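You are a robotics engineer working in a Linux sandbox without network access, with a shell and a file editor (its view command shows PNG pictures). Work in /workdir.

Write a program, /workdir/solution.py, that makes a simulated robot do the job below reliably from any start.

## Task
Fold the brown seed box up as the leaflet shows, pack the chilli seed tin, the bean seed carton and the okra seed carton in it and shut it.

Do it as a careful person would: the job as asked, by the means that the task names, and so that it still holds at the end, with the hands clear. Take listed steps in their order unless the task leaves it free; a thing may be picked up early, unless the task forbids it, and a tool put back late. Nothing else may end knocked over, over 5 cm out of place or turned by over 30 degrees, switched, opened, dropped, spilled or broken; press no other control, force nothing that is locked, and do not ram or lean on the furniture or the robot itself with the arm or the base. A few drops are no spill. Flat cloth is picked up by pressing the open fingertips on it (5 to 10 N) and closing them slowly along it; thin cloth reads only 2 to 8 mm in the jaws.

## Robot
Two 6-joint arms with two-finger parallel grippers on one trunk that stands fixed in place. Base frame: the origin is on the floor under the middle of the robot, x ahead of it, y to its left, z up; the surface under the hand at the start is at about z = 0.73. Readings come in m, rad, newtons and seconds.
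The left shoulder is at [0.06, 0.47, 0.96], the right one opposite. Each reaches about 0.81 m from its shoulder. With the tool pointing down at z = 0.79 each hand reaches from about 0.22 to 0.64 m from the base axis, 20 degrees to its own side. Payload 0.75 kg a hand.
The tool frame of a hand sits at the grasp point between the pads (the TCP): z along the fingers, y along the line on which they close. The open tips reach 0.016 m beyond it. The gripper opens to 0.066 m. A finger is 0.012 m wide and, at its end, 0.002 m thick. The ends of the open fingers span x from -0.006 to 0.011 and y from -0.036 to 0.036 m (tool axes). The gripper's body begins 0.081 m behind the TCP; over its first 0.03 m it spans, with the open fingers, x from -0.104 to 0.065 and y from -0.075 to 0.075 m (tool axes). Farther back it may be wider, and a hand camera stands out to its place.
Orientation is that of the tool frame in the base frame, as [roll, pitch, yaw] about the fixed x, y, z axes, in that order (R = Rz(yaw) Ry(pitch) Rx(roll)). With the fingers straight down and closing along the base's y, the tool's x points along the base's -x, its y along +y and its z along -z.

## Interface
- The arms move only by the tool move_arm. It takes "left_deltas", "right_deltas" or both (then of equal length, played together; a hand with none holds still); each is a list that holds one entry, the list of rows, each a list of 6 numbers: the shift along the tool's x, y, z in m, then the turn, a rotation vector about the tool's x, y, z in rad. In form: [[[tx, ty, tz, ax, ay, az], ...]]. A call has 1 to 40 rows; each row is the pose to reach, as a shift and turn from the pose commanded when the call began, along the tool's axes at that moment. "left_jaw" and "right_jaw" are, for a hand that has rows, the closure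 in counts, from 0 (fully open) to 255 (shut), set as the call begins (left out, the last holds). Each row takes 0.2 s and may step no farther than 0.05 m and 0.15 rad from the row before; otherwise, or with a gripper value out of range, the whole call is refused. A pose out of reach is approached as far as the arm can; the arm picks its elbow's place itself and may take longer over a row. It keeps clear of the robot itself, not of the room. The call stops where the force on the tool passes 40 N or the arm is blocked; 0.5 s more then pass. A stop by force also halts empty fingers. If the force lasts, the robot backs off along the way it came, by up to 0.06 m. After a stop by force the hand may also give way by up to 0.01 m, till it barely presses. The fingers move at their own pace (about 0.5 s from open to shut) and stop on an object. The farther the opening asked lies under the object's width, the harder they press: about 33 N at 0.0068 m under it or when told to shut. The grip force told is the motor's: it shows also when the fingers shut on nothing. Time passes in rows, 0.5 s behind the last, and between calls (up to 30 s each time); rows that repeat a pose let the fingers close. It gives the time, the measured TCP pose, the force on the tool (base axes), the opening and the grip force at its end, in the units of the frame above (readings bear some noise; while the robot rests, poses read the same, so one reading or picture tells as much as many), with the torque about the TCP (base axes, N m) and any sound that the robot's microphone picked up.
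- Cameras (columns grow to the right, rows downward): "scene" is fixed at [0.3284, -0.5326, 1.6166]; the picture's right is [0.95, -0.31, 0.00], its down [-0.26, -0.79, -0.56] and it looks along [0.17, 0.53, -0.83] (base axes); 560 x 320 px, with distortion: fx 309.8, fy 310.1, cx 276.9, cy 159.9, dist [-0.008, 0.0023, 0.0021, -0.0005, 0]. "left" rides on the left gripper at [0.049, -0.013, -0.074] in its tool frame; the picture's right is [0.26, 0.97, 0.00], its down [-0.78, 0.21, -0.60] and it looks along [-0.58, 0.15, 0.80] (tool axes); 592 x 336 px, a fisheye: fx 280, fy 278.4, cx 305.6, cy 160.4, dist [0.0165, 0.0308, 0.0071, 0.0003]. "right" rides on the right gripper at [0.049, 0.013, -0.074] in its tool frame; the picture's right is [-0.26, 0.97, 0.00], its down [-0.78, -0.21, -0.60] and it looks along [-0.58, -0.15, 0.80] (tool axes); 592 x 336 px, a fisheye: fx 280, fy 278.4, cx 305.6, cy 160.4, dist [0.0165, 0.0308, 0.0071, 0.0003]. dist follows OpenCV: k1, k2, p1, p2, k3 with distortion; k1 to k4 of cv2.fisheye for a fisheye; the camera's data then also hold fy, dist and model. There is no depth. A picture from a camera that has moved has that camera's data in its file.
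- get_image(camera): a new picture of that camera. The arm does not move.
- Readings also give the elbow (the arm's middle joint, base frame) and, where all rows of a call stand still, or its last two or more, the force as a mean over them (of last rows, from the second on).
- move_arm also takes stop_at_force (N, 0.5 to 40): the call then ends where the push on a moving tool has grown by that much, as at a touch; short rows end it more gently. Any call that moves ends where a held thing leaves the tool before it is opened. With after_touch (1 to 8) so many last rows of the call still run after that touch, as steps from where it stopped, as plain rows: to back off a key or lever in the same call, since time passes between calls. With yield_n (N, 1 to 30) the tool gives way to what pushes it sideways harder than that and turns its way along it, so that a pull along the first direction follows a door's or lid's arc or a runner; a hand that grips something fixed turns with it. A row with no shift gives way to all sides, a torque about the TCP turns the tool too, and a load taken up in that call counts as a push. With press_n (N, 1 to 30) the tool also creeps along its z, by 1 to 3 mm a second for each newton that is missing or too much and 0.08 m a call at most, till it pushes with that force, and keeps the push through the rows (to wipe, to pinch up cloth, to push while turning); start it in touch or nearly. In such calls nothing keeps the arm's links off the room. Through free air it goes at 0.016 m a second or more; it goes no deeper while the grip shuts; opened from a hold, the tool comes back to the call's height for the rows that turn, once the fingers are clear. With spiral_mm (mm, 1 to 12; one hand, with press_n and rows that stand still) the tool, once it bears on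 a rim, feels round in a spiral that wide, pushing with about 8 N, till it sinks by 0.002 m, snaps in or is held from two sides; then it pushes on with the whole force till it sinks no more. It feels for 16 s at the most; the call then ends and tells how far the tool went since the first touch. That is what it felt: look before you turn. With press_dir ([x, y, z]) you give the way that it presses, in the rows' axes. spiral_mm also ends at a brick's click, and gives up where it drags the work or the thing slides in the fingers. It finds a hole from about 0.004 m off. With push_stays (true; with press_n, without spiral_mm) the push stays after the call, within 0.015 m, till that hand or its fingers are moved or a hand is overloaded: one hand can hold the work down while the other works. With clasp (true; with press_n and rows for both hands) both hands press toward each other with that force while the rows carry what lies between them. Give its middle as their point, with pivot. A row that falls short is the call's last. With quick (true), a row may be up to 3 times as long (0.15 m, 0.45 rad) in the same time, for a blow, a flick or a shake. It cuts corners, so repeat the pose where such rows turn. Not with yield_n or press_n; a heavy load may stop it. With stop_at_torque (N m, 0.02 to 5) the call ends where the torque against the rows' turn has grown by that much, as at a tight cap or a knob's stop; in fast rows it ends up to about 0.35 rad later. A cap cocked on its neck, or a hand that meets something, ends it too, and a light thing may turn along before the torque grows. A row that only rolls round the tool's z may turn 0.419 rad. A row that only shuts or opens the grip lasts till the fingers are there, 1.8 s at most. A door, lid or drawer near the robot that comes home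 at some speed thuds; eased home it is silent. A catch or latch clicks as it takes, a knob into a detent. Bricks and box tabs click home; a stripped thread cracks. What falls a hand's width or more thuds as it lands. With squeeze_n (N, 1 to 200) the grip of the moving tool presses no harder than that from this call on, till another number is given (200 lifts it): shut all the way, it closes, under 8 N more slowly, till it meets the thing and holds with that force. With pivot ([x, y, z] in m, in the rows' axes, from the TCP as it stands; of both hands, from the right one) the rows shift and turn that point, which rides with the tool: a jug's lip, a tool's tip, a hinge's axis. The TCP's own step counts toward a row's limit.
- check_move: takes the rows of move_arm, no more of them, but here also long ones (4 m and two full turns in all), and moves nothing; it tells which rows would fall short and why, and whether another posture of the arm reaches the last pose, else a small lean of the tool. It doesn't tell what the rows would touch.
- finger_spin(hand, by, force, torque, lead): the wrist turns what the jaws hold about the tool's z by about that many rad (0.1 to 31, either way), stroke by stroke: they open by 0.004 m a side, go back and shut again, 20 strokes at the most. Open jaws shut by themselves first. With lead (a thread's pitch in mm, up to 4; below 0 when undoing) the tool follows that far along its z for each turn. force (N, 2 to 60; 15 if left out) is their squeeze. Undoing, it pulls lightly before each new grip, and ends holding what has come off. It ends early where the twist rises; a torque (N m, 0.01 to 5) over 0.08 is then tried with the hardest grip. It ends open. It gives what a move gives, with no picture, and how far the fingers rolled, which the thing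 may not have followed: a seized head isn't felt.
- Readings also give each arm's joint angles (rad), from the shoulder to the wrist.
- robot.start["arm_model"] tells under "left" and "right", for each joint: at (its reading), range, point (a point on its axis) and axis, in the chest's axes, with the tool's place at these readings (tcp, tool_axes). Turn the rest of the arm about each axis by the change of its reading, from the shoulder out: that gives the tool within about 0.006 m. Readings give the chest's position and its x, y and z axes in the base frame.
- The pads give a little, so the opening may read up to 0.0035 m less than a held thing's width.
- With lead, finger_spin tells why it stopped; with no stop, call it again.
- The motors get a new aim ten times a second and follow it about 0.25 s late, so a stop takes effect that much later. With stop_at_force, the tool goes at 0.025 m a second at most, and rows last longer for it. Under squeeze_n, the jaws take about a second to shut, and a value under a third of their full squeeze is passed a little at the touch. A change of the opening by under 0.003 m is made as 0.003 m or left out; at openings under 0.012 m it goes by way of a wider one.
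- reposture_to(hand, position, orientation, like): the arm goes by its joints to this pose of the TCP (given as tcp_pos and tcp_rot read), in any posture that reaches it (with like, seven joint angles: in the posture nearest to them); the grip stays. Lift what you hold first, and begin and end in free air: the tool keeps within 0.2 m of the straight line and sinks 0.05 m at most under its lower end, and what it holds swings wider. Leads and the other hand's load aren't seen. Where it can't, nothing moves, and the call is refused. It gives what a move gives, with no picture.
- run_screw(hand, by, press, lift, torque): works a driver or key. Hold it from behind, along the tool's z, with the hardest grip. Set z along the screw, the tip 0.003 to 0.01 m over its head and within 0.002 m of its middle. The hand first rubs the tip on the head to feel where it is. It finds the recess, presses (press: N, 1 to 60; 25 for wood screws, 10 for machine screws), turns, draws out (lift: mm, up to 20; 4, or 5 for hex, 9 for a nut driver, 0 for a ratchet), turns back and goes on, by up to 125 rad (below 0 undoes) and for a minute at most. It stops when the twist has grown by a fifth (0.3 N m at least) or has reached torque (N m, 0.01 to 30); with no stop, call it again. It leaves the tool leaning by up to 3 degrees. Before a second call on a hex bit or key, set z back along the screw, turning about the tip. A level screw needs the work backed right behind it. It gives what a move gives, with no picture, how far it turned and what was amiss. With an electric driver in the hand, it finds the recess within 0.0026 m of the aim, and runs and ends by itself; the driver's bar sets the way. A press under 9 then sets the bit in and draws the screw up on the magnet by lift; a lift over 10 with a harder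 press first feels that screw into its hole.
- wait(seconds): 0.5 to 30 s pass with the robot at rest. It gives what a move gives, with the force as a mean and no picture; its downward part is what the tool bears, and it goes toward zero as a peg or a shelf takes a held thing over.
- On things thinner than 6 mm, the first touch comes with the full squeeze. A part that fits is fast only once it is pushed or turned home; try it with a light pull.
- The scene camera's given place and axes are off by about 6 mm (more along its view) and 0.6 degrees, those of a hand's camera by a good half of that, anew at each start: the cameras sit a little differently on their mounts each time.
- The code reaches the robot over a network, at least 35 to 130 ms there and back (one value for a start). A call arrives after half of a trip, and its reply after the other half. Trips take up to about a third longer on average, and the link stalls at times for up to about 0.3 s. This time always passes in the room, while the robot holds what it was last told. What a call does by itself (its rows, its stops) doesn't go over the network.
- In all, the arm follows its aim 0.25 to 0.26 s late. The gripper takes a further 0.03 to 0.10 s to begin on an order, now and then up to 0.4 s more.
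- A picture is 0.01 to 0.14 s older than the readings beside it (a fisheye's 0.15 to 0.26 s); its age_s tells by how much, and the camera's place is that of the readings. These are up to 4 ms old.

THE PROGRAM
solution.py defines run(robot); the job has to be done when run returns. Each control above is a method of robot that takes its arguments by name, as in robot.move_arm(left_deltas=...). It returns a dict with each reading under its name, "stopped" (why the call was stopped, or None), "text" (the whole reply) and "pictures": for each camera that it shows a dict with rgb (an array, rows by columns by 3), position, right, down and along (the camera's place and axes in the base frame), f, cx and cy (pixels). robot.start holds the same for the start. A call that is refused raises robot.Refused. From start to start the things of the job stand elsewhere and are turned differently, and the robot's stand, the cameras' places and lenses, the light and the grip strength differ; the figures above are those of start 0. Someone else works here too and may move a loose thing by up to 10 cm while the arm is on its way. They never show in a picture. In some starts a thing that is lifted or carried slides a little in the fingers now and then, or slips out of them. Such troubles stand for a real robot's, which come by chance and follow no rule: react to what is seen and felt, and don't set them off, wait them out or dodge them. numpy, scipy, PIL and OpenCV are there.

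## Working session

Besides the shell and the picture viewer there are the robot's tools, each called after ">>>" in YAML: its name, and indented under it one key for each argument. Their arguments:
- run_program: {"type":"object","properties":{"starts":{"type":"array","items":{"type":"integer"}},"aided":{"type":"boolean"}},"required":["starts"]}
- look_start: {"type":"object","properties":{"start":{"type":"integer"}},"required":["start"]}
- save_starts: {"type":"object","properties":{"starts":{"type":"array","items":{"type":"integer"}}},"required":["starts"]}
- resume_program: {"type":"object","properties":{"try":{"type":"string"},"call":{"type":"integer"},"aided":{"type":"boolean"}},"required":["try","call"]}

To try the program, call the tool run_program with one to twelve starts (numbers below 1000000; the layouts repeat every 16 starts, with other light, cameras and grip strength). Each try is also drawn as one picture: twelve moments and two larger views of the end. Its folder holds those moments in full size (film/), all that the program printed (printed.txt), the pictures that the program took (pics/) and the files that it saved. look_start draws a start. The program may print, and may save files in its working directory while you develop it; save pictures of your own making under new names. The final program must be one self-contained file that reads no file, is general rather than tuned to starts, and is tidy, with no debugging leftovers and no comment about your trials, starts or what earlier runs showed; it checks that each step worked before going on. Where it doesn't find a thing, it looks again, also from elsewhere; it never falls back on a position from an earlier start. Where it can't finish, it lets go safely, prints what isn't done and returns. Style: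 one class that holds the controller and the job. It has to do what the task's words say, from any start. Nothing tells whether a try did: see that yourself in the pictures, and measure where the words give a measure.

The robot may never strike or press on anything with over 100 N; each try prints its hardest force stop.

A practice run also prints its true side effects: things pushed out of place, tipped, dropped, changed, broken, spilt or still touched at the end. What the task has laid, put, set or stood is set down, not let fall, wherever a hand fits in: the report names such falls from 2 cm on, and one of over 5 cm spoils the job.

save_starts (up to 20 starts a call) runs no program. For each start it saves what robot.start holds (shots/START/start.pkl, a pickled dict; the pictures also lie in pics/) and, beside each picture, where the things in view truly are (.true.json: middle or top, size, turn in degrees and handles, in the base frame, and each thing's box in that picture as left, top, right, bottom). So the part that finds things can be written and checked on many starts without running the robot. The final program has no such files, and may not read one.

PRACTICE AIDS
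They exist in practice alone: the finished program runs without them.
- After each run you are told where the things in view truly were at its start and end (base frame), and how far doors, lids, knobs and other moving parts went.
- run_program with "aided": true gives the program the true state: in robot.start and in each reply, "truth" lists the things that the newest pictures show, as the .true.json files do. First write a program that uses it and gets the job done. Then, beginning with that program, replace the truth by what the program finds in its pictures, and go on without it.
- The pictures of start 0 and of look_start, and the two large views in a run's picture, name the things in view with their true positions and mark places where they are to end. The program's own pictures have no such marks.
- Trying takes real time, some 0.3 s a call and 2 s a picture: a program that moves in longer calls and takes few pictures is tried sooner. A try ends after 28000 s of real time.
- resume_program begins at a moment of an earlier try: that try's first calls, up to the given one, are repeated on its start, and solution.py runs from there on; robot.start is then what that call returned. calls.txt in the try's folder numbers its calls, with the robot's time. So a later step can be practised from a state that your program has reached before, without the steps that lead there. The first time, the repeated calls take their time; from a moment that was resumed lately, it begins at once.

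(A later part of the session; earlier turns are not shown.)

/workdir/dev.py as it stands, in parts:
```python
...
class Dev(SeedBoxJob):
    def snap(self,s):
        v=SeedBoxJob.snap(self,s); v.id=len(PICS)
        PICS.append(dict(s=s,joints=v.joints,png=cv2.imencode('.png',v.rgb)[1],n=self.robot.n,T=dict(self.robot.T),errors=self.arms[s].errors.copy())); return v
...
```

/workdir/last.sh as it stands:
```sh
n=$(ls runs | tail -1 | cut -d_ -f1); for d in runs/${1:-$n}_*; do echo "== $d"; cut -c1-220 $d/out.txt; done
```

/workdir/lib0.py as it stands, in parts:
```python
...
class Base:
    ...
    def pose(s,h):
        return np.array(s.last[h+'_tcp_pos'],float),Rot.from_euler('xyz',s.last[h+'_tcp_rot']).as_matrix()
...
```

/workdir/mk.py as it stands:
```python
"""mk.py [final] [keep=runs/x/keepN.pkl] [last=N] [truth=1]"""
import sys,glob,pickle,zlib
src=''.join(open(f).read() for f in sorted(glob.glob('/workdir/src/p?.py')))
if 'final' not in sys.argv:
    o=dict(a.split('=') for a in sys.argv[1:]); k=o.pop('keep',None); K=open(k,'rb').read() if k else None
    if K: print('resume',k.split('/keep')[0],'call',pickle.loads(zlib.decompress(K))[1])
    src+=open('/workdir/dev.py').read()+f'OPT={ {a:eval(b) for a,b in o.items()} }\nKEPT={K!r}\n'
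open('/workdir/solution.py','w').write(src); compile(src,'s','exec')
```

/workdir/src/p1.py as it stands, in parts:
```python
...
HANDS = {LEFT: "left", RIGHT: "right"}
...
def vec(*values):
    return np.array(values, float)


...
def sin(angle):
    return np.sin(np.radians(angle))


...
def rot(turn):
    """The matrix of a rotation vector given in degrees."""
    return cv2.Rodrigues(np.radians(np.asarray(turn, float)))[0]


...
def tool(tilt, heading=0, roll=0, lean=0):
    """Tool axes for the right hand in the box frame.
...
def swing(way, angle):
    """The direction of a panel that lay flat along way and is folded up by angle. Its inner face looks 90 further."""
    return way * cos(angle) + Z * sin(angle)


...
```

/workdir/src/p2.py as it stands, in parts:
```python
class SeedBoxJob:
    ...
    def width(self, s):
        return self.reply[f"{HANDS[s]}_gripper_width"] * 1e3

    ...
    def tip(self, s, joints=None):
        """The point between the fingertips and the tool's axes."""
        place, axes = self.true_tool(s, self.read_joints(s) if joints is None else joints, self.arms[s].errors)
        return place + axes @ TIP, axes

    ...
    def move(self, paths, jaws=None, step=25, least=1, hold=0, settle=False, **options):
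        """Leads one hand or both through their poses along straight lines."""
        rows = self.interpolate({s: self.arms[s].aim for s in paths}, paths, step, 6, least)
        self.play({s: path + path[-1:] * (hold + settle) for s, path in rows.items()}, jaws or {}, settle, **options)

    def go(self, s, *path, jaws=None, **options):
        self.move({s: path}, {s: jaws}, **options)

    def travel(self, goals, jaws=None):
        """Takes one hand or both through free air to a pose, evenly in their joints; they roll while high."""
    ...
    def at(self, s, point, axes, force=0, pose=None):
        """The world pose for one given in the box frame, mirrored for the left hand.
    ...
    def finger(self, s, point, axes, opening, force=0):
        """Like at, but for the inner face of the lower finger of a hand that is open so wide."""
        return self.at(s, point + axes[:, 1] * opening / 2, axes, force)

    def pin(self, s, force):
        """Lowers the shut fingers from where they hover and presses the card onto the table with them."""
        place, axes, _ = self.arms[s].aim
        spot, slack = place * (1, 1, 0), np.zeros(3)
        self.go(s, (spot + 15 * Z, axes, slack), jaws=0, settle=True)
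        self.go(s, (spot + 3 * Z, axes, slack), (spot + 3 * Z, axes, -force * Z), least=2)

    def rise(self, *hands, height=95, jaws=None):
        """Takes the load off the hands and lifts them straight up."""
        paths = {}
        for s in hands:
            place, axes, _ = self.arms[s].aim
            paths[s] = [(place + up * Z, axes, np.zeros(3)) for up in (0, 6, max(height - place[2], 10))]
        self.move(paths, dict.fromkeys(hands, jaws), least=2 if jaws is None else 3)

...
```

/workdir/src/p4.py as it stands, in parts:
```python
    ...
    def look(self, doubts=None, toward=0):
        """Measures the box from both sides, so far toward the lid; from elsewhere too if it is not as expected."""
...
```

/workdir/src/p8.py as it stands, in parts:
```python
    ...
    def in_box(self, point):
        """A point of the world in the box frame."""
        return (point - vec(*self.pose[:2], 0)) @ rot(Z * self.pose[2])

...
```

>>> run_program:
  starts: [208,229,251,266]
  aided: true

```text
start 208: the program ran to its end; ended at 315 s after 142 calls; force stops 0; side effects: none; picture: runs/060_start208/film.png
truly, at the start (base frame, m): brown seed box middle [0.479, 0.034, 0.731], turned 168.0 degrees; chilli seed tin middle [0.459, 0.316, 0.74], turned -100.0 degrees; brown seed box inside top [0.479, 0.033, 0.733], turned 168.0 degrees; bean seed carton middle [0.403, -0.334, 0.74], turned -70.0 degrees; okra seed carton middle [0.498, -0.309, 0.74], turned -76.0 degrees; brown seed box right front ear middle [0.387, 0.154, 0.731], turned to -0.0 degrees (shut 90.0, open 0.0); brown seed box right side middle [0.366, 0.059, 0.731], turned to 0.0 degrees (shut 90.0, open 0.0); brown seed box wall top middle [0.505, 0.155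, 0.731], turned to -0.0 degrees (shut 90.0, open 0.0); brown seed box front wall middle [0.499, 0.128, 0.731], turned to -0.0 degrees (shut 90.0, open 0.0); brown seed box inner wall middle [0.511, 0.181, 0.731], turned to 0.0 degrees (shut 90.0, open 0.0); brown seed box right lid wing middle [0.337, -0.128, 0.731], turned to 0.0 degrees (shut 90.0, open 0.0); brown seed box lid middle [0.44, -0.148, 0.731], turned to -0.0 degrees (shut 90.0, open 0.0); brown seed box lid flap middle [0.422, -0.232, 0.731], turned to -0.0 degrees (shut 90.0, open 0.0); brown seed box back wall middle [0.459, -0.059, 0.731], turned to -0.0 degrees (shut 90.0, open 0.0); brown seed box right back ear middle [0.346, -0.034, 0.731], turned to 0.0 degrees (shut 90.0, open 0.0); brown seed box left lid wing middle [0.542, -0.173, 0.731], turned to 0.0 degrees (shut 90.0, open 0.0)
truly, at the end (base frame, m): brown seed box middle [0.38, 0.045, 0.732], turned -109.0 degrees; chilli seed tin middle [0.459, 0.316, 0.74], turned -100.0 degrees; brown seed box inside top [0.382, 0.044, 0.733], turned -109.0 degrees; bean seed carton middle [0.403, -0.334, 0.74], turned -70.0 degrees; okra seed carton middle [0.498, -0.309, 0.74], turned -76.0 degrees; brown seed box right side middle [0.343, -0.065, 0.732], turned to 0.0 degrees (shut 90.0, open 0.0); brown seed box left side middle [0.417, 0.154, 0.732], turned to 0.0 degrees (shut 90.0, open 0.0); brown seed box right back ear middle [0.433, -0.095, 0.732], turned to 0.0 degrees (shut 90.0, open 0.0); brown seed box left front ear middle [0.325, 0.186, 0.732], turned to 0.0 degrees (shut 90.0, open 0.0); brown seed box right front ear middle [0.251, -0.033, 0.732], turned to 0.1 degrees (shut 90.0, open 0.0); brown seed box left back ear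 middle [0.507, 0.124, 0.732], turned to 0.0 degrees (shut 90.0, open 0.0); brown seed box back wall middle [0.471, 0.014, 0.732], turned to -0.0 degrees (shut 90.0, open 0.0); brown seed box front wall middle [0.289, 0.076, 0.732], turned to 0.1 degrees (shut 90.0, open 0.0); brown seed box wall top middle [0.263, 0.084, 0.732], turned to -0.0 degrees (shut 90.0, open 0.0); brown seed box right lid wing middle [0.525, -0.116, 0.732], turned to 0.1 degrees (shut 90.0, open 0.0); brown seed box inner wall middle [0.238, 0.093, 0.732], turned to 0.0 degrees (shut 90.0, open 0.0)
truly, parts that move: brown seed box right front ear turns from 90 (shut) to 0 (open) degrees: -0 at the start, -0 to 0.1 on the way, 0.1 at the end; brown seed box right side turns from 90 (shut) to 0 (open) degrees: 0 at the start, 0 to 0 on the way, 0 at the end; brown seed box wall top turns from 90 (shut) to 0 (open) degrees: -0 at the start, -0 to -0 on the way, -0 at the end; brown seed box front wall turns from 90 (shut) to 0 (open) degrees: -0 at the start, -0 to 0.1 on the way, 0.1 at the end; brown seed box inner wall turns from 90 (shut) to 0 (open) degrees: 0 at the start, 0 to 0 on the way, 0 at the end; brown seed box right lid wing turns from 90 (shut) to 0 (open) degrees: 0 at the start, 0 to 0.1 on the way, 0.1 at the end; brown seed box lid turns from 90 (shut) to 0 (open) degrees: -0 at the start, -0 to -0 on the way, -0 at the end; brown seed box lid flap turns from 90 (shut) to 0 (open) degrees: -0 at the start, -0 to 0.1 on the way, 0.1 at the end

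start 229: the program ran to its end; ended at 324 s after 142 calls; force stops 0; side effects: none; picture: runs/060_start229/film.png
truly, at the start (base frame, m): brown seed box middle [0.354, 0.048, 0.731], turned 151.0 degrees; chilli seed tin middle [0.388, 0.344, 0.74], turned -98.0 degrees; brown seed box inside top [0.354, 0.047, 0.733], turned 151.0 degrees; bean seed carton middle [0.339, -0.321, 0.74], turned -114.0 degrees; okra seed carton middle [0.423, -0.289, 0.74], turned -116.0 degrees; brown seed box left lid wing middle [0.356, -0.168, 0.731], turned to 0.0 degrees (shut 90.0, open 0.0); brown seed box left back ear middle [0.41, -0.09, 0.731], turned to 0.0 degrees (shut 90.0, open 0.0); brown seed box lid middle [0.265, -0.115, 0.731], turned to -0.0 degrees (shut 90.0, open 0.0); brown seed box lid flap middle [0.224, -0.191, 0.731], turned to -0.0 degrees (shut 90.0, open 0.0); brown seed box back wall middle [0.309, -0.036, 0.731], turned to -0.0 degrees (shut 90.0, open 0.0); brown seed box front wall middle [0.4, 0.133, 0.731], turned to -0.0 degrees (shut 90.0, open 0.0); brown seed box left side middle [0.456, -0.007, 0.731], turned to 0.0 degrees (shut 90.0, open 0.0); brown seed box wall top middle [0.413, 0.157, 0.731], turned to -0.0 degrees (shut 90.0, open 0.0); brown seed box right side middle [0.253, 0.104, 0.731], turned to 0.0 degrees (shut 90.0, open 0.0); brown seed box right front ear middle [0.299, 0.189, 0.731], turned to -0.0 degrees (shut 90.0, open 0.0); brown seed box inner wall middle [0.426, 0.18, 0.731], turned to 0.0 degrees (shut 90.0, open 0.0)
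truly, at the end (base frame, m): brown seed box middle [0.383, 0.053, 0.732], turned -112.0 degrees; chilli seed tin middle [0.388, 0.344, 0.74], turned -98.0 degrees; brown seed box inside top [0.385, 0.052, 0.733], turned -112.0 degrees; bean seed carton middle [0.339, -0.321, 0.74], turned -114.0 degrees; okra seed carton middle [0.423, -0.289, 0.74], turned -116.0 degrees; brown seed box right side middle [0.34, -0.055, 0.732], turned to 0.0 degrees (shut 90.0, open 0.0); brown seed box left side middle [0.426, 0.16, 0.732], turned to 0.0 degrees (shut 90.0, open 0.0); brown seed box right back ear middle [0.429, -0.09, 0.732], turned to 0.0 degrees (shut 90.0, open 0.0); brown seed box left front ear middle [0.336, 0.196, 0.732], turned to 0.1 degrees (shut 90.0, open 0.0); brown seed box left back ear middle [0.514, 0.124, 0.732], turned to 0.1 degrees (shut 90.0, open 0.0); brown seed box right front ear middle [0.25, -0.019, 0.732], turned to 0.0 degrees (shut 90.0, open 0.0); brown seed box back wall middle [0.472, 0.017, 0.732], turned to -0.0 degrees (shut 90.0, open 0.0); brown seed box front wall middle [0.294, 0.088, 0.732], turned to 0.1 degrees (shut 90.0, open 0.0); brown seed box wall top middle [0.269, 0.098, 0.732], turned to -0.0 degrees (shut 90.0, open 0.0); brown seed box right lid wing middle [0.52, -0.115, 0.732], turned to 0.1 degrees (shut 90.0, open 0.0); brown seed box inner wall middle [0.244, 0.108, 0.732], turned to 0.0 degrees (shut 90.0, open 0.0)
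truly, parts that move: brown seed box left lid wing turns from 90 (shut) to 0 (open) degrees: 0 at the start, 0 to 0.1 on the way, 0.1 at the end; brown seed box left back ear turns from 90 (shut) to 0 (open) degrees: 0 at the start, 0 to 0.1 on the way, 0.1 at the end; brown seed box lid turns from 90 (shut) to 0 (open) degrees: -0 at the start, -0 to -0 on the way, -0 at the end; brown seed box lid flap turns from 90 (shut) to 0 (open) degrees: -0 at the start, -0 to 0.1 on the way, 0.1 at the end; brown seed box back wall turns from 90 (shut) to 0 (open) degrees: -0 at the start, -0 to -0 on the way, -0 at the end; brown seed box front wall turns from 90 (shut) to 0 (open) degrees: -0 at the start, -0 to 0.1 on the way, 0.1 at the end; brown seed box left side turns from 90 (shut) to 0 (open) degrees: 0 at the start, 0 to 0.1 on the way, 0 at the end; brown seed box wall top turns from 90 (shut) to 0 (open) degrees: -0 at the start, -0 to -0 on the way, -0 at the end

start 251: the program ran to its end; ended at 309 s after 142 calls; force stops 0; side effects: none; picture: runs/060_start251/film.png
truly, at the start (base frame, m): brown seed box middle [0.39, 0.075, 0.731], turned -42.0 degrees; chilli seed tin middle [0.386, 0.357, 0.74], turned -93.0 degrees; brown seed box inside top [0.391, 0.077, 0.733], turned -42.0 degrees; bean seed carton middle [0.342, -0.287, 0.74], turned -85.0 degrees; okra seed carton middle [0.464, -0.242, 0.74], turned -129.0 degrees; brown seed box left side middle [0.304, 0.152, 0.731], turned to 0.0 degrees (shut 90.0, open 0.0); brown seed box left back ear middle [0.367, 0.223, 0.731], turned to 0.0 degrees (shut 90.0, open 0.0); brown seed box right front ear middle [0.411, -0.074, 0.731], turned to -0.0 degrees (shut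 90.0, open 0.0); brown seed box inner wall middle [0.29, -0.037, 0.731], turned to 0.0 degrees (shut 90.0, open 0.0); brown seed box left front ear middle [0.239, 0.08, 0.731], turned to -0.0 degrees (shut 90.0, open 0.0); brown seed box wall top middle [0.308, -0.016, 0.731], turned to -0.0 degrees (shut 90.0, open 0.0); brown seed box back wall middle [0.454, 0.147, 0.731], turned to -0.0 degrees (shut 90.0, open 0.0); brown seed box front wall middle [0.326, 0.004, 0.731], turned to -0.0 degrees (shut 90.0, open 0.0); brown seed box left lid wing middle [0.438, 0.286, 0.731], turned to 0.0 degrees (shut 90.0, open 0.0); brown seed box right side middle [0.476, -0.002, 0.731], turned to 0.0 degrees (shut 90.0, open 0.0); brown seed box lid middle [0.514, 0.214, 0.731], turned to -0.0 degrees (shut 90.0, open 0.0)
truly, at the end (base frame, m): brown seed box middle [0.382, 0.032, 0.732], turned -110.0 degrees; chilli seed tin middle [0.386, 0.357, 0.74], turned -93.0 degrees; brown seed box inside top [0.384, 0.032, 0.733], turned -110.0 degrees; bean seed carton middle [0.342, -0.287, 0.74], turned -85.0 degrees; okra seed carton middle [0.464, -0.242, 0.74], turned -129.0 degrees; brown seed box right side middle [0.343, -0.077, 0.732], turned to 0.0 degrees (shut 90.0, open 0.0); brown seed box left side middle [0.421, 0.141, 0.732], turned to 0.0 degrees (shut 90.0, open 0.0); brown seed box right back ear middle [0.433, -0.109, 0.732], turned to 0.1 degrees (shut 90.0, open 0.0); brown seed box left front ear middle [0.33, 0.174, 0.732], turned to 0.1 degrees (shut 90.0, open 0.0); brown seed box right front ear middle [0.251, -0.044, 0.732], turned to 0.0 degrees (shut 90.0, open 0.0); brown seed box left back ear middle [0.511, 0.109, 0.732], turned to 0.1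 degrees (shut 90.0, open 0.0); brown seed box back wall middle [0.472, 0.0, 0.732], turned to -0.0 degrees (shut 90.0, open 0.0); brown seed box front wall middle [0.292, 0.065, 0.732], turned to 0.0 degrees (shut 90.0, open 0.0); brown seed box wall top middle [0.266, 0.074, 0.732], turned to -0.0 degrees (shut 90.0, open 0.0); brown seed box right lid wing middle [0.525, -0.131, 0.732], turned to 0.0 degrees (shut 90.0, open 0.0); brown seed box inner wall middle [0.241, 0.083, 0.732], turned to -0.0 degrees (shut 90.0, open 0.0)
truly, parts that move: brown seed box left side turns from 90 (shut) to 0 (open) degrees: 0 at the start, 0 to 0.2 on the way, 0 at the end; brown seed box left back ear turns from 90 (shut) to 0 (open) degrees: 0 at the start, 0 to 0.1 on the way, 0.1 at the end; brown seed box right front ear turns from 90 (shut) to 0 (open) degrees: -0 at the start, -0.1 to -0 on the way, 0 at the end; brown seed box inner wall turns from 90 (shut) to 0 (open) degrees: 0 at the start, 0 to 0 on the way, -0 at the end; brown seed box left front ear turns from 90 (shut) to 0 (open) degrees: -0 at the start, -0 to 0.1 on the way, 0.1 at the end; brown seed box wall top turns from 90 (shut) to 0 (open) degrees: -0 at the start, -0 to -0 on the way, -0 at the end; brown seed box back wall turns from 90 (shut) to 0 (open) degrees: -0 at the start, -0 to -0 on the way, -0 at the end; brown seed box front wall turns from 90 (shut) to 0 (open) degrees: -0 at the start, -0 to -0 on the way, 0 at the end

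start 266: the program ran to its end; ended at 314 s after 142 calls; force stops 0; side effects: none; picture: runs/060_start266/film.png
truly, at the start (base frame, m): brown seed box middle [0.445, 0.115, 0.731], turned 171.0 degrees; chilli seed tin middle [0.392, 0.349, 0.74], turned -96.0 degrees; brown seed box inside top [0.445, 0.113, 0.733], turned 171.0 degrees; bean seed carton middle [0.367, -0.229, 0.74], turned -99.0 degrees; okra seed carton middle [0.464, -0.248, 0.74], turned -125.0 degrees; brown seed box right front ear middle [0.347, 0.23, 0.731], turned to -0.0 degrees (shut 90.0, open 0.0); brown seed box right side middle [0.331, 0.134, 0.731], turned to 0.0 degrees (shut 90.0, open 0.0); brown seed box front wall middle [0.461, 0.209, 0.731], turned to -0.0 degrees (shut 90.0, open 0.0); brown seed box wall top middle [0.465, 0.236, 0.731], turned to -0.0 degrees (shut 90.0, open 0.0); brown seed box inner wall middle [0.47, 0.263, 0.731], turned to 0.0 degrees (shut 90.0, open 0.0); brown seed box right lid wing middle [0.31, -0.055, 0.731], turned to 0.0 degrees (shut 90.0, open 0.0); brown seed box right back ear middle [0.315, 0.04, 0.731], turned to 0.0 degrees (shut 90.0, open 0.0); brown seed box back wall middle [0.429, 0.02, 0.731], turned to -0.0 degrees (shut 90.0, open 0.0); brown seed box lid middle [0.414, -0.069, 0.731], turned to -0.0 degrees (shut 90.0, open 0.0); brown seed box lid flap middle [0.4, -0.154, 0.731], turned to -0.0 degrees (shut 90.0, open 0.0); brown seed box left front ear middle [0.575, 0.192, 0.731], turned to -0.0 degrees (shut 90.0, open 0.0)
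truly, at the end (base frame, m): brown seed box middle [0.379, 0.042, 0.732], turned -108.0 degrees; chilli seed tin middle [0.392, 0.349, 0.74], turned -96.0 degrees; brown seed box inside top [0.381, 0.042, 0.733], turned -108.0 degrees; bean seed carton middle [0.367, -0.229, 0.74], turned -99.0 degrees; okra seed carton middle [0.464, -0.248, 0.74], turned -125.0 degrees; brown seed box right side middle [0.343, -0.068, 0.732], turned to 0.0 degrees (shut 90.0, open 0.0); brown seed box left side middle [0.416, 0.152, 0.732], turned to 0.0 degrees (shut 90.0, open 0.0); brown seed box right back ear middle [0.434, -0.097, 0.732], turned to 0.0 degrees (shut 90.0, open 0.0); brown seed box left front ear middle [0.323, 0.182, 0.732], turned to 0.1 degrees (shut 90.0, open 0.0); brown seed box right front ear middle [0.251, -0.037, 0.732], turned to 0.0 degrees (shut 90.0, open 0.0); brown seed box left back ear middle [0.506, 0.122, 0.732], turned to 0.1 degrees (shut 90.0, open 0.0); brown seed box back wall middle [0.47, 0.012, 0.732], turned to -0.0 degrees (shut 90.0, open 0.0); brown seed box front wall middle [0.288, 0.072, 0.732], turned to 0.0 degrees (shut 90.0, open 0.0); brown seed box wall top middle [0.262, 0.081, 0.732], turned to -0.0 degrees (shut 90.0, open 0.0); brown seed box right lid wing middle [0.526, -0.117, 0.732], turned to 0.1 degrees (shut 90.0, open 0.0); brown seed box inner wall middle [0.237, 0.089, 0.732], turned to 0.0 degrees (shut 90.0, open 0.0)
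truly, parts that move: brown seed box right front ear turns from 90 (shut) to 0 (open) degrees: -0 at the start, -0 to -0 on the way, 0 at the end; brown seed box right side turns from 90 (shut) to 0 (open) degrees: 0 at the start, 0 to 0 on the way, 0 at the end; brown seed box front wall turns from 90 (shut) to 0 (open) degrees: -0 at the start, -0 to 0.1 on the way, 0 at the end; brown seed box wall top turns from 90 (shut) to 0 (open) degrees: -0 at the start, -0 to -0 on the way, -0 at the end; brown seed box inner wall turns from 90 (shut) to 0 (open) degrees: 0 at the start, 0 to 0 on the way, 0 at the end; brown seed box right lid wing turns from 90 (shut) to 0 (open) degrees: 0 at the start, 0 to 0.1 on the way, 0.1 at the end; brown seed box right back ear turns from 90 (shut) to 0 (open) degrees: 0 at the start, 0 to 0 on the way, 0 at the end; brown seed box back wall turns from 90 (shut) to 0 (open) degrees: -0 at the start, -0 to -0 on the way, -0 at the end
```

```bash
cd /workdir && sh last.sh
```

```text
== runs/060_start208
STEP 0 find the things #0 t=0
  -> 0.9767241379310345 #18 [475.6  35.  167.9] err [-3.4  1.  -0.1]
STEP 1 lay the blank out #18 t=17
  look0 q0.98 #28 [402.4  59.9 220. ] err [-3.6  0.9 -0. ] lbe=-2(0)
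  look1 q0.99 #38 [383.3  55.6 251.1] err [-2.7  0.6  0.1] rfe=2(0)
STEP 2 measure the arms #38 t=68
  -> 0.9262672811059908 #56 [381.2  55.3 251.2] err [-4.8  0.3  0.2] lbe=0(0) rfe=0(0)
STEP 3 fold the sides #56 t=90
  look2 q0.99 #68 [381.7  55.1 251.3] err [-4.3  0.1  0.3] iw=2(0)
  look3 q0.96 #80 [381.   53.  251.3] err [-4.   1.   0.3]
  look4 q0.98 #92 [381.6  53.3 251.4] err [-4.4  0.3  0.4]
  look5 q0.98 #104 [380.1  53.2 251.3] err [-3.9  1.2  0.3]
  look6 q0.96 #116 [379.1  51.2 251.3] err [-3.9  1.2  0.3]
  look7 q0.97 #128 [378.1  50.8 251.3] err [-3.9  0.8  0.3]
  look8 q0.97 #140 [376.   45.2 251.4] err [-4.   0.2  0.4]
Gave up, as lifting the left side did not work. Not done: fold the sides.
END 142 315.4 
== runs/060_start229
STEP 0 find the things #0 t=0
  -> 0.9760479041916168 #18 [352.2  47.8 151.1] err [-1.8 -0.2  0.1]
STEP 1 lay the blank out #18 t=17
  look0 q1.00 #28 [366.4  62.9 203.2] err [-3.6 -0.1  0.2]
  look1 q0.97 #38 [384.2  58.4 247.8] err [-2.8 -0.6 -0.2] rbe=-2(0)
STEP 2 measure the arms #38 t=69
  -> 0.9128996692392503 #56 [382.   60.5 248.2] err [-5.   1.5  0.2] rbe=0(0)
STEP 3 fold the sides #56 t=91
  look2 q0.97 #68 [382.1  58.4 248.1] err [-3.9  1.4  0.1] iw=2(0) rs=-2(0) rfe=2(0)
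  look3 q0.96 #80 [381.   56.9 248.2] err [-4.   1.9  0.2]
  look4 q0.96 #92 [379.6  56.4 248.1] err [-4.4  2.4  0.1]
  look5 q0.96 #104 [378.6  54.4 248. ] err [-4.4  1.4  0. ]
  look6 q0.96 #116 [378.   54.3 248.2] err [-4.   1.3  0.2] rs=0(0)
  look7 q0.96 #128 [379.4  55.4 248.2] err [-3.6  1.4  0.2]
  look8 q0.96 #140 [378.9  54.3 248.1] err [-4.1  1.3  0.1] l=-2
Gave up, as lifting the left side did not work. Not done: fold the sides.
END 142 323.7 
== runs/060_start251
STEP 0 find the things #0 t=0
  -> 0.9914448669201521 #18 [385.9  74.3 318. ] err [-4.1 -0.7  0. ]
STEP 1 lay the blank out #18 t=16
  look0 q0.99 #28 [391.7  46.4 267.6] err [-3.3  0.4 -0.4]
  look1 q0.97 #38 [384.1  42.7 250.5] err [-2.9  0.7 -0.5] rfe=2(0) rbe=-2(0)
STEP 2 measure the arms #38 t=62
  -> 0.9151251360174102 #56 [382.1  42.9 250.6] err [-4.9  0.9 -0.4] rfe=0(0) rbe=0(0)
STEP 3 fold the sides #56 t=84
  look2 q0.98 #68 [381.6  42.6 250.4] err [-3.4  1.6  0.4] rfe=2(0)
  look3 q0.98 #80 [381.5  41.6 250.4] err [-3.5  1.6  0.4]
  look4 q0.98 #92 [381.4  39.8 250.4] err [-4.6  1.8  0.4]
  look5 q0.98 #104 [380.8  38.6 250.2] err [-4.2  1.6  0.2]
  look6 q0.99 #116 [380.7  37.2 250.2] err [-3.3  1.2  0.2]
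  look7 q0.98 #128 [378.5  35.2 250.1] err [-4.5  1.2  0.1] rfe=1(0)
  look8 q0.98 #140 [378.3  33.9 250.2] err [-3.7  1.9  0.2]
Gave up, as lifting the left side did not work. Not done: fold the sides.
END 142 308.5 
== runs/060_start266
STEP 0 find the things #0 t=0
  -> 0.9990859232175503 #18 [442.9 117.3 170.5] err [-2.1  2.3 -0.5]
STEP 1 lay the blank out #18 t=17
  look0 q0.98 #28 [393.2  84.4 221.5] err [-2.8  3.4  0.5]
  look1 q0.96 #38 [384.1  54.4 251.4] err [-0.9  3.4 -0.6] ls=-2(0) rfe=2(0) rbe=-2(-0)
STEP 2 measure the arms #38 t=67
  -> 0.8680089485458613 #56 [382.8  52.8 251.4] err [-2.2  1.8 -0.6] ls=0(0) rfe=0(0) rbe=-0(-0)
STEP 3 fold the sides #56 t=89
  look2 q0.98 #68 [382.2  51.5 251.3] err [-2.8  1.5  0.3] iw=2(0) ls=-2(0)
  look3 q0.96 #80 [382.3  50.8 251.3] err [-1.7  1.8  0.3] lfe=-2(0)
  look4 q0.97 #92 [380.5  48.9 251.4] err [-2.5  0.9 -0.6] bw=2(-0) lw=2
  look5 q0.99 #104 [379.3  47.3 251.6] err [-2.7  1.3 -0.4] l=-2
  look6 q0.99 #116 [377.   44.4 251.6] err [-3.   1.4 -0.4]
  look7 q0.97 #128 [378.   45.1 251.6] err [-2.   1.1 -0.4] ls=0(0)
  look8 q1.00 #140 [377.3  43.7 251.6] err [-1.7  1.7 -0.4]
Gave up, as lifting the left side did not work. Not done: fold the sides.
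END 142 313.8 
```

```bash
cd /workdir && sed -n '/^#57/,/^#90/p' runs/060_start208/trace.txt | cut -c1-150 | grep -v -e photograph -e rise | head -24; echo; cut -c1-330 runs/017_start14/out.txt | head -16; grep -n "vmax" -B3 -A10 lib0.py | head -50
```

```text
#57 raise_side | l -131,0,78 e 2,0,0 F -0,-12,2 w30 | r -5,-1,80 e 0,-1,0 F 17,-6,1 w0 | box -1,5,-0 t0 
#58 raise_side | l -134,-2,18 e -1,-2,-1 F -1,-8,4 w30 | box -1,5,-0 t0 
#59 pin | r -5,-0,18 e 0,-0,3 F 11,-3,4 w0 | box -1,5,-0 t0 
#60 pin | r -2,-1,3 e 3,-1,-0 F -9,2,20 w0 | box -0,5,-0 t0 
#61 raise_side | l -123,0,8 e 2,0,-1 F -10,-8,2 w31 | box 0,4,-0 t0 
#62 raise_side | l -95,-13,30 e 25,-13,-2 F 1,4,-8 w30 | box 1,4,-0 t0 
#63 raise_side | l -61,-5,43 e 8,-5,-1 F -3,-10,5 w30 | box 1,4,-0 t0 
#64 raise_side | l -119,-1,52 e 0,-1,-4 F 3,6,-7 w30 | box 1,4,-0 t0 
#69 raise_side | l -134,0,76 e -1,0,-2 F 1,1,5 w30 | r -6,-1,81 e -1,-1,1 F 15,-4,2 w0 | box -1,4,-0 t0 
#70 raise_side | l -135,1,19 e -2,1,-0 F -2,-4,5 w30 | box -1,4,-0 t0 
#71 pin | r -5,-3,14 e -0,-3,-1 F 15,-4,6 w0 | box -1,4,-0 t0 
#72 pin | r -5,-3,3 e 0,-3,-0 F -22,6,18 w0 | box -0,4,-0 t0 
#73 raise_side | l -122,-1,8 e 3,-1,-1 F -11,-1,6 w31 | box 1,4,-0 t0 
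#74 raise_side | l -94,-14,30 e 25,-14,-3 F 0,4,-8 w30 | box 2,3,-0 t0 
#75 raise_side | l -61,-5,44 e 9,-5,-0 F -3,-9,5 w30 | box 3,3,-0 t0 
#76 raise_side | l -119,-1,57 e 1,-1,1 F 2,12,-6 w30 | box 3,3,-0 t0 
#81 raise_side | l -132,0,77 e 1,0,-1 F -0,1,4 w30 | r -4,0,80 e 1,0,0 F 15,-4,2 w0 | box -0,4,-0 t0 
#82 raise_side | l -135,2,20 e -2,2,0 F 0,-2,5 w30 | box -0,4,-0 t0 
#83 pin | r -5,-2,16 e -0,-2,1 F 15,-4,5 w0 | box -0,4,-0 t0 
#84 pin | r -3,-3,3 e 2,-3,-0 F 3,-0,19 w0 | box 1,3,-0 t0 
#85 raise_side | l -124,1,7 e 2,1,-1 F -12,-6,11 w30 | box 1,3,-0 t0 
#86 raise_side | l -93,-12,31 e 26,-12,-2 F 1,8,-8 w30 | box 2,3,-0 t0 
#87 raise_side | l -61,-5,45 e 9,-5,0 F -3,-10,5 w30 | box 2,3,-0 t0 
#88 raise_side | l -119,-2,54 e 1,-2,-1 F 2,10,-7 w30 | box 2,3,-0 t0 

right side 30 0 10 18 0.002: 0deg r-5.2 z0.7 [ 5. -4.  6.] | 0deg r0.2 z0.3 [15. -9.  6.] | 10deg r1.4 z2.0 [ 13.   3. -10.] | 25deg r1.6 z2.8 [15.  0. -6.] | 36deg r1.3 z2.9 [13.  0. -5.] | 
   rest #8 | box 0,0,2 y-88 t0 rs=13
left side 12 0 10 18 0.002: 0deg r-8.8 z-0.5 [ 5. -4. 11.] | 0deg r0.8 z-0.1 [19. -7. 11.] | 3deg r2.1 z0.1 [ 10.   5. -10.] | 10deg r2.4 z0.6 [14.  4. -8.] | 20deg r2.4 z1.0 [21. -1. -6.] | 
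   rest #15 | box 1,2,2 y-89 t0 ls=6 rs=13
NOTE ['left hand out of reach, approached as far as the arm can: row 4 (row 4: joint 2 at its end (1 is at the shoulder); short by 0.01 m and 0.017 rad)']
right lid wing 20 0 10 18 0.002: 0deg r-5.6 z0.3 [ 3. -7.  4.] | 0deg r1.0 z0.5 [15. -8.  4.] | 5deg r3.0 z1.6 [10.  7. -9.] | 11deg r3.8 z2.3 [15.  4. -6.] | 20deg r4.1 z2.9 [15.  3. -7.] | 
   rest #22 | box -2,0,2 y-89 t0 ls=6 rlw=4 rs=13
left lid wing 35 30 10 18 0.002: 0deg r-7.8 z5.6 [ 2. -3.  4.] | 0deg r14.1 z6.2 [  6. -10.   4.] | 0deg r23.7 z17.6 [-6. 11. -8.] | 0deg r29.4 z20.7 [-5.  8. -9.] | 0deg r28.8 z19.7 [-0.  0. -7.] | 
   rest #29 | box 1,-0,2 y-89 t0 ls=6 rlw=4 rs=13
left lid wing 35 0 10 18 0.002: 0deg r-5.0 z2.8 [ 4. -8.  6.] | 0deg r1.1 z1.0 [ 17. -16.   5.] | 7deg r2.0 z2.8 [  8.  10. -10.] | 12deg r2.3 z3.2 [10. 13. -8.] | 15deg r2.7 z3.4 [ 9. 17. -9.] | 
   rest #36 | box 1,1,2 y-89 t0 ls=6 rlw=4 rs=13
left lid wing 50 0 10 18 0.002: 0deg r-5.7 z1.3 [  5. -14.   7.] | 0deg r0.9 z1.4 [ 16. -14.   7.] | 7deg r1.5 z3.0 [ 9.  8. -8.] | 0deg r29.4 z14.6 [-3. 10. -8.] | 0deg r30.2 z17.2 [ 1. -2. -7.] | 
   rest #43 | box 1,-0,2 y-89 t0 ls=6 rlw=4 rs=13
11-        s.cmd={h:s.pose(h) for h in ('left','right')}
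12-    def pose(s,h):
13-        return np.array(s.last[h+'_tcp_pos'],float),Rot.from_euler('xyz',s.last[h+'_tcp_rot']).as_matrix()
14:    def rows(s,paths,jaw={},vmax=0.045,**kw):
15-        a={}; N={h:[] for h in paths}; cur={h:s.cmd[h] for h in paths}
16-        for k in range(len(next(iter(paths.values())))):
17-            D={h:(P[k][0]-cur[h][0],Rot.from_matrix(cur[h][1].T@P[k][1]).as_rotvec()) for h,P in paths.items()}
18:            m=int(max(max(np.linalg.norm(d)/vmax,np.linalg.norm(v)/0.14) for d,v in D.values()))+1
19-            for h,(d,v) in D.items():
20-                N[h]+=[(cur[h][0]+d*t,cur[h][1]@Rot.from_rotvec(v*t).as_matrix()) for t in np.arange(1,m+1)/m]; cur[h]=paths[h][k]
21-        paths=N
22-        if len(N[h])>40:
23-            s.rows({h:v[:40] for h,v in N.items()},jaw,**kw)
24-            return s.last if s.last['stopped'] else s.rows({h:v[40:] for h,v in N.items()},jaw,**kw)
25-        for h,P in paths.items():
26-            p0,R0=s.cmd[h]
27-            a[h+'_deltas']=[[list(map(float,np.r_[R0.T@(p-p0),Rot.from_matrix(R0.T@R).as_rotvec()])) for p,R in P]]
28-            if h in jaw: a[h+'_jaw']=int(jaw[h])
```

```bash
cd /workdir && python3 - <<'EOF'
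t=open('mk.py').read()
t=t.replace("    src+=open('/workdir/dev.py').read()+","    x=o.pop('exp',None)\n    src+=open('/workdir/dev.py').read()+(open(x).read()+'\\nDev.run=exp\\n' if x else '')+")
open('mk.py','w').write(t)
EOF
cat > x.py <<'EOF'
def exp(self):
    for s,tilt in ((-1,30),(1,30)):
        def edge(angle, radius, inward=0, upward=0):
            point = vec(91.5, 0, 1.2) + radius * swing(X, angle)
            return self.finger(s, point, tool(tilt), 30, upward * swing(X, angle + 90) - inward * swing(X, angle))
        def beside(x, z): return self.finger(s, (x, 0, z), tool(tilt), 30)
        def pr(tag):
            p,R=self.tip(s); p=self.in_box(p-R[:,1]*s*self.width(s)/2)*(s,1,1); a=self.robot.T[HANDS[s]+' side']['now']
            q=rot(Y*a)@(p-(91.5,0,1.5))+(-47.2,0,1.5); print(tag,a,q,np.array(self.reply[HANDS[s]+'_contact_force'])@rot(Z*self.pose[2])*(s,1,1),round(self.width(s),1))
        self.travel({s: beside(146, 70), -s: self.at(-s, (-5, 0, 80), tool(28))}, {s: 30, -s: 0})
        self.go(s, beside(146, 12), settle=True)
        self.pin(-s, 22)
        self.go(s, beside(145, 4), edge(0, 53, 0, -3), least=3); pr('down')
        self.go(s, edge(0, 47.2, 2, -3), edge(0, 47.2, 10, -3), least=3); pr('in'); self.snap(s)
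        for a in (0,.5,1,2,4,6,8,10,12,16,20):
            self.go(s, edge(a, 47.2, min(10 + a / 3, 18), 3 * (a / 36) ** 0.7), pace=2); pr(a)
        self.rise(s,-s); self.look()
EOF
python3 mk.py keep=runs/060_start208/keep3.pkl exp=x.py truth=1
```

```text
resume runs/060_start208 call 56
```

>>> resume_program:
  try: "060_start208"
  call: 56
  aided: true

```text
start 208: the program ran to its end; ended at 156 s after 45 calls; force stops 0; side effects: none; picture: runs/061_start208/film.png
truly, at the start (base frame, m): brown seed box middle [0.479, 0.034, 0.731], turned 168.0 degrees; chilli seed tin middle [0.459, 0.316, 0.74], turned -100.0 degrees; brown seed box inside top [0.479, 0.033, 0.733], turned 168.0 degrees; bean seed carton middle [0.403, -0.334, 0.74], turned -70.0 degrees; okra seed carton middle [0.498, -0.309, 0.74], turned -76.0 degrees; brown seed box right front ear middle [0.387, 0.154, 0.731], turned to -0.0 degrees (shut 90.0, open 0.0); brown seed box right side middle [0.366, 0.059, 0.731], turned to 0.0 degrees (shut 90.0, open 0.0); brown seed box wall top middle [0.505, 0.155, 0.731], turned to -0.0 degrees (shut 90.0, open 0.0); brown seed box front wall middle [0.499, 0.128, 0.731], turned to -0.0 degrees (shut 90.0, open 0.0); brown seed box inner wall middle [0.511, 0.181, 0.731], turned to 0.0 degrees (shut 90.0, open 0.0); brown seed box right lid wing middle [0.337, -0.128, 0.731], turned to 0.0 degrees (shut 90.0, open 0.0); brown seed box lid middle [0.44, -0.148, 0.731], turned to -0.0 degrees (shut 90.0, open 0.0); brown seed box lid flap middle [0.422, -0.232, 0.731], turned to -0.0 degrees (shut 90.0, open 0.0); brown seed box back wall middle [0.459, -0.059, 0.731], turned to -0.0 degrees (shut 90.0, open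 0.0); brown seed box right back ear middle [0.346, -0.034, 0.731], turned to 0.0 degrees (shut 90.0, open 0.0); brown seed box left lid wing middle [0.542, -0.173, 0.731], turned to 0.0 degrees (shut 90.0, open 0.0)
truly, at the end (base frame, m): brown seed box middle [0.388, 0.056, 0.732], turned -109.0 degrees; chilli seed tin middle [0.459, 0.316, 0.74], turned -100.0 degrees; brown seed box inside top [0.389, 0.056, 0.733], turned -109.0 degrees; bean seed carton middle [0.403, -0.334, 0.74], turned -70.0 degrees; okra seed carton middle [0.498, -0.309, 0.74], turned -76.0 degrees; brown seed box right side middle [0.351, -0.053, 0.732], turned to 0.0 degrees (shut 90.0, open 0.0); brown seed box left side middle [0.425, 0.166, 0.732], turned to 0.3 degrees (shut 90.0, open 0.0); brown seed box left front ear middle [0.332, 0.197, 0.732], turned to 0.1 degrees (shut 90.0, open 0.0); brown seed box right back ear middle [0.441, -0.084, 0.732], turned to 0.0 degrees (shut 90.0, open 0.0); brown seed box right front ear middle [0.258, -0.022, 0.732], turned to 0.1 degrees (shut 90.0, open 0.0); brown seed box left back ear middle [0.515, 0.135, 0.732], turned to 0.0 degrees (shut 90.0, open 0.0); brown seed box front wall middle [0.297, 0.087, 0.732], turned to 0.1 degrees (shut 90.0, open 0.0); brown seed box back wall middle [0.478, 0.026, 0.732], turned to 0.0 degrees (shut 90.0, open 0.0); brown seed box wall top middle [0.271, 0.096, 0.732], turned to -0.0 degrees (shut 90.0, open 0.0); brown seed box right lid wing middle [0.533, -0.104, 0.732], turned to 0.1 degrees (shut 90.0, open 0.0); brown seed box inner wall middle [0.246, 0.104, 0.732], turned to 0.0 degrees (shut 90.0, open 0.0)
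truly, parts that move: brown seed box right front ear turns from 90 (shut) to 0 (open) degrees: -0 at the start, -0 to 0.1 on the way, 0.1 at the end; brown seed box right side turns from 90 (shut) to 0 (open) degrees: 0 at the start, 0 to 12.4 on the way, 0 at the end; brown seed box wall top turns from 90 (shut) to 0 (open) degrees: -0 at the start, -0 to -0 on the way, -0 at the end; brown seed box front wall turns from 90 (shut) to 0 (open) degrees: -0 at the start, -0 to 0.1 on the way, 0.1 at the end; brown seed box inner wall turns from 90 (shut) to 0 (open) degrees: 0 at the start, 0 to 0 on the way, 0 at the end; brown seed box right lid wing turns from 90 (shut) to 0 (open) degrees: 0 at the start, 0 to 0.1 on the way, 0.1 at the end; brown seed box lid turns from 90 (shut) to 0 (open) degrees: -0 at the start, -0 to -0 on the way, -0 at the end; brown seed box lid flap turns from 90 (shut) to 0 (open) degrees: -0 at the start, -0 to 0.1 on the way, 0.1 at the end
```

```bash
cd /workdir && sh last.sh
```

```text
== runs/061_start208
down 0.0 [ 5.9  2.  -0.3] [ 1.3 -0.2  7.3] 29.9
in 0.0 [-3.  -0.1 -0. ] [ 9.2 -7.8  3.7] 31.0
0 0.1 [-3.2 -0.2  0. ] [10.  -4.8  2. ] 31.0
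0.5 0.2 [-3.2 -0.2  0.1] [ 9.5 -3.5 -0.7] 31.3
1 0.6 [-3.  -0.3 -0. ] [ 9.5 -1.5 -3.5] 31.3
2 2.2 [-3.4 -0.4  0.4] [ 9.5  5.2 -8.9] 31.6
4 4.7 [-3.4 -0.1  0.2] [ 8.4  8.8 -9.1] 31.3
6 0.3 [-19.4  -3.8  10.5] [-2.   9.9 -6.6] 29.9
8 0.3 [-21.4  -5.2  12.2] [-1.4  7.  -7.4] 29.9
10 0.3 [-21.8  -6.   12.3] [-1.   7.1 -9.1] 29.9
12 0.3 [-22.2  -8.7  12.8] [-1.3  5.4 -8.1] 29.9
16 0.3 [-25.2  -9.8  15.6] [-0.9 10.1 -7.2] 29.9
20 0.3 [-26.2 -11.2  17.4] [-1.3  3.5 -6.3] 29.9
  look0 q0.98 #79 [381.6  55.5 251.2] err [-4.4  0.5  0.2] iw=2(0)
down 0.0 [4.2 0.  0.8] [-1.6  1.9  3.9] 29.9
in 0.0 [0.4 0.6 0.3] [22.1 -1.5 13.5] 31.9
0 0.0 [-0.4  0.8  0.5] [21.6 -2.5  9.3] 31.9
0.5 0.2 [-1.4  0.8  0.8] [18.2 -2.   3.3] 31.9
1 0.2 [-1.4  0.9  0.7] [10.   1.2 -1.4] 31.9
2 0.7 [-1.7  1.1  0.7] [ 7.   2.4 -6.8] 32.2
4 1.6 [-1.6  1.2  0.7] [ 9.   1.1 -6.7] 31.3
6 4.1 [-1.7  1.2  0.9] [ 8.2  1.7 -9.6] 31.6
8 5.4 [-1.8  1.3  0.7] [ 7.5  1.5 -7.9] 32.2
10 5.8 [-1.9  1.3  0.8] [ 8.4  3.  -8.5] 31.9
12 7.8 [-1.9  1.3  0.9] [ 9.8  2.3 -7.8] 31.9
16 10.6 [-2.2  1.5  1.1] [11.6  1.2 -9.4] 31.9
20 12.4 [-2.   1.6  1.1] [14.3 -2.4 -7.8] 31.9
  look1 q0.97 #101 [383.1  56.8 251.4] err [-4.9  0.8  0.4]
END 101 155.3 
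```

```bash
cd /workdir && cat > x.py <<'EOF'
def exp(self):
  for s in (-1,1):
    for tilt,F,pace in ((30,14,2),(30,20,2),(30,26,2),(15,14,2),(15,20,2),(30,20,6),(15,20,6)):
        def edge(angle, radius, inward=0, upward=0):
            point = vec(91.5, 0, 2.5*sin(tilt)) + radius * swing(X, angle)
            return self.finger(s, point, tool(tilt), 30, upward * swing(X, angle + 90) - inward * swing(X, angle))
        def beside(x, z): return self.finger(s, (x, 0, z), tool(tilt), 30)
        def H(f): return self.at(-s,(10,0,3),tool(28),vec(-f,0,-22))
        def pr(tag):
            p,R=self.tip(s); p=self.in_box(p-R[:,1]*s*self.width(s)/2)*(s,1,1); a=self.robot.T[HANDS[s]+' side']['now']; B=rot(Z*self.pose[2]); sh=(vec(*self.robot.T['']['centre'])*1e3-c0)@B*(s,1,0)
            q=rot(Y*a)@(p-sh-(91.5,0,1.5))+(-47.2,0,1.5); print('  ',tag,a,q,*((np.array(self.reply[HANDS[k]+'_contact_force'])@B*(s,1,1)).round() for k in (s,-s)),round(self.width(s),1),'box',sh[:2].round())
        print(s,tilt,F,pace); c0=vec(*self.robot.T['']['centre'])*1e3
        try:
            self.travel({s: beside(146, 30), -s: self.at(-s, (10, 0, 30), tool(28))}, {s: 30, -s: 0})
            self.go(s, beside(146, 12), settle=True)
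            self.pin(-s, 22)
            self.go(s, beside(145, 4), edge(0, 53, 0, -4), edge(0, 47.2, 2, -4), least=3)
            self.move({s:[edge(0, 47.2, F, -4)],-s:[H(F-10)]}, least=4); pr('in')
            self.go(s, *(edge(a, 47.2, F, 3 * (a / 36) ** 0.7) for a in (1,2,4,6,8,10,12,14)), pace=pace); pr(14)
            self.move({s:[edge(4,47.2,2)],-s:[H(0)]}, least=4)
        except RuntimeError as e: print(e)
        self.rise(s,-s,height=30); self.pose[:2]+=(vec(*self.robot.T['']['centre'])*1e3-c0)[:2]
    self.look()
EOF
python3 mk.py keep=runs/060_start208/keep3.pkl exp=x.py truth=1
```

```text
resume runs/060_start208 call 56
```

>>> resume_program:
  try: "060_start208"
  call: 56
  aided: true

```text
start 208: the program ran to its end; ended at 330 s after 131 calls; force stops 1, the hardest at 43 N; side effects: none; picture: runs/062_start208/film.png
truly, at the start (base frame, m): brown seed box middle [0.479, 0.034, 0.731], turned 168.0 degrees; chilli seed tin middle [0.459, 0.316, 0.74], turned -100.0 degrees; brown seed box inside top [0.479, 0.033, 0.733], turned 168.0 degrees; bean seed carton middle [0.403, -0.334, 0.74], turned -70.0 degrees; okra seed carton middle [0.498, -0.309, 0.74], turned -76.0 degrees; brown seed box right front ear middle [0.387, 0.154, 0.731], turned to -0.0 degrees (shut 90.0, open 0.0); brown seed box right side middle [0.366, 0.059, 0.731], turned to 0.0 degrees (shut 90.0, open 0.0); brown seed box wall top middle [0.505, 0.155, 0.731], turned to -0.0 degrees (shut 90.0, open 0.0); brown seed box front wall middle [0.499, 0.128, 0.731], turned to -0.0 degrees (shut 90.0, open 0.0); brown seed box inner wall middle [0.511, 0.181, 0.731], turned to 0.0 degrees (shut 90.0, open 0.0); brown seed box right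 lid wing middle [0.337, -0.128, 0.731], turned to 0.0 degrees (shut 90.0, open 0.0); brown seed box lid middle [0.44, -0.148, 0.731], turned to -0.0 degrees (shut 90.0, open 0.0); brown seed box lid flap middle [0.422, -0.232, 0.731], turned to -0.0 degrees (shut 90.0, open 0.0); brown seed box back wall middle [0.459, -0.059, 0.731], turned to -0.0 degrees (shut 90.0, open 0.0); brown seed box right back ear middle [0.346, -0.034, 0.731], turned to 0.0 degrees (shut 90.0, open 0.0); brown seed box left lid wing middle [0.542, -0.173, 0.731], turned to 0.0 degrees (shut 90.0, open 0.0)
truly, at the end (base frame, m): brown seed box middle [0.396, 0.076, 0.732], turned -107.0 degrees; chilli seed tin middle [0.459, 0.316, 0.74], turned -100.0 degrees; brown seed box inside top [0.398, 0.075, 0.733], turned -107.0 degrees; bean seed carton middle [0.403, -0.334, 0.74], turned -70.0 degrees; okra seed carton middle [0.498, -0.309, 0.74], turned -76.0 degrees; brown seed box right side middle [0.362, -0.033, 0.74], turned to 21.8 degrees (shut 90.0, open 0.0); brown seed box left side middle [0.431, 0.185, 0.74], turned to 20.3 degrees (shut 90.0, open 0.0); brown seed box left front ear middle [0.338, 0.214, 0.74], turned to -0.0 degrees (shut 90.0, open 0.0); brown seed box right back ear middle [0.453, -0.061, 0.74], turned to 0.1 degrees (shut 90.0, open 0.0); brown seed box right front ear middle [0.269, -0.003, 0.74], turned to 0.0 degrees (shut 90.0, open 0.0); brown seed box left back ear middle [0.522, 0.156, 0.74], turned to 0.0 degrees (shut 90.0, open 0.0); brown seed box front wall middle [0.305, 0.105, 0.732], turned to 0.1 degrees (shut 90.0, open 0.0); brown seed box back wall middle [0.488, 0.047, 0.732], turned to -0.0 degrees (shut 90.0, open 0.0); brown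 seed box wall top middle [0.279, 0.113, 0.732], turned to -0.0 degrees (shut 90.0, open 0.0); brown seed box right lid wing middle [0.545, -0.081, 0.732], turned to 0.1 degrees (shut 90.0, open 0.0); brown seed box inner wall middle [0.253, 0.121, 0.732], turned to 0.0 degrees (shut 90.0, open 0.0)
truly, parts that move: brown seed box right front ear turns from 90 (shut) to 0 (open) degrees: -0 at the start, -0 to 0.1 on the way, 0 at the end; brown seed box right side turns from 90 (shut) to 0 (open) degrees: 0 at the start, 0 to 51.5 on the way, 21.8 at the end; brown seed box wall top turns from 90 (shut) to 0 (open) degrees: -0 at the start, -0 to -0 on the way, -0 at the end; brown seed box front wall turns from 90 (shut) to 0 (open) degrees: -0 at the start, -0 to 0.1 on the way, 0.1 at the end; brown seed box inner wall turns from 90 (shut) to 0 (open) degrees: 0 at the start, 0 to 0 on the way, 0 at the end; brown seed box right lid wing turns from 90 (shut) to 0 (open) degrees: 0 at the start, 0 to 0.1 on the way, 0.1 at the end; brown seed box lid turns from 90 (shut) to 0 (open) degrees: -0 at the start, -0 to -0 on the way, 0 at the end; brown seed box lid flap turns from 90 (shut) to 0 (open) degrees: -0 at the start, -0 to -0 on the way, -0 at the end
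```

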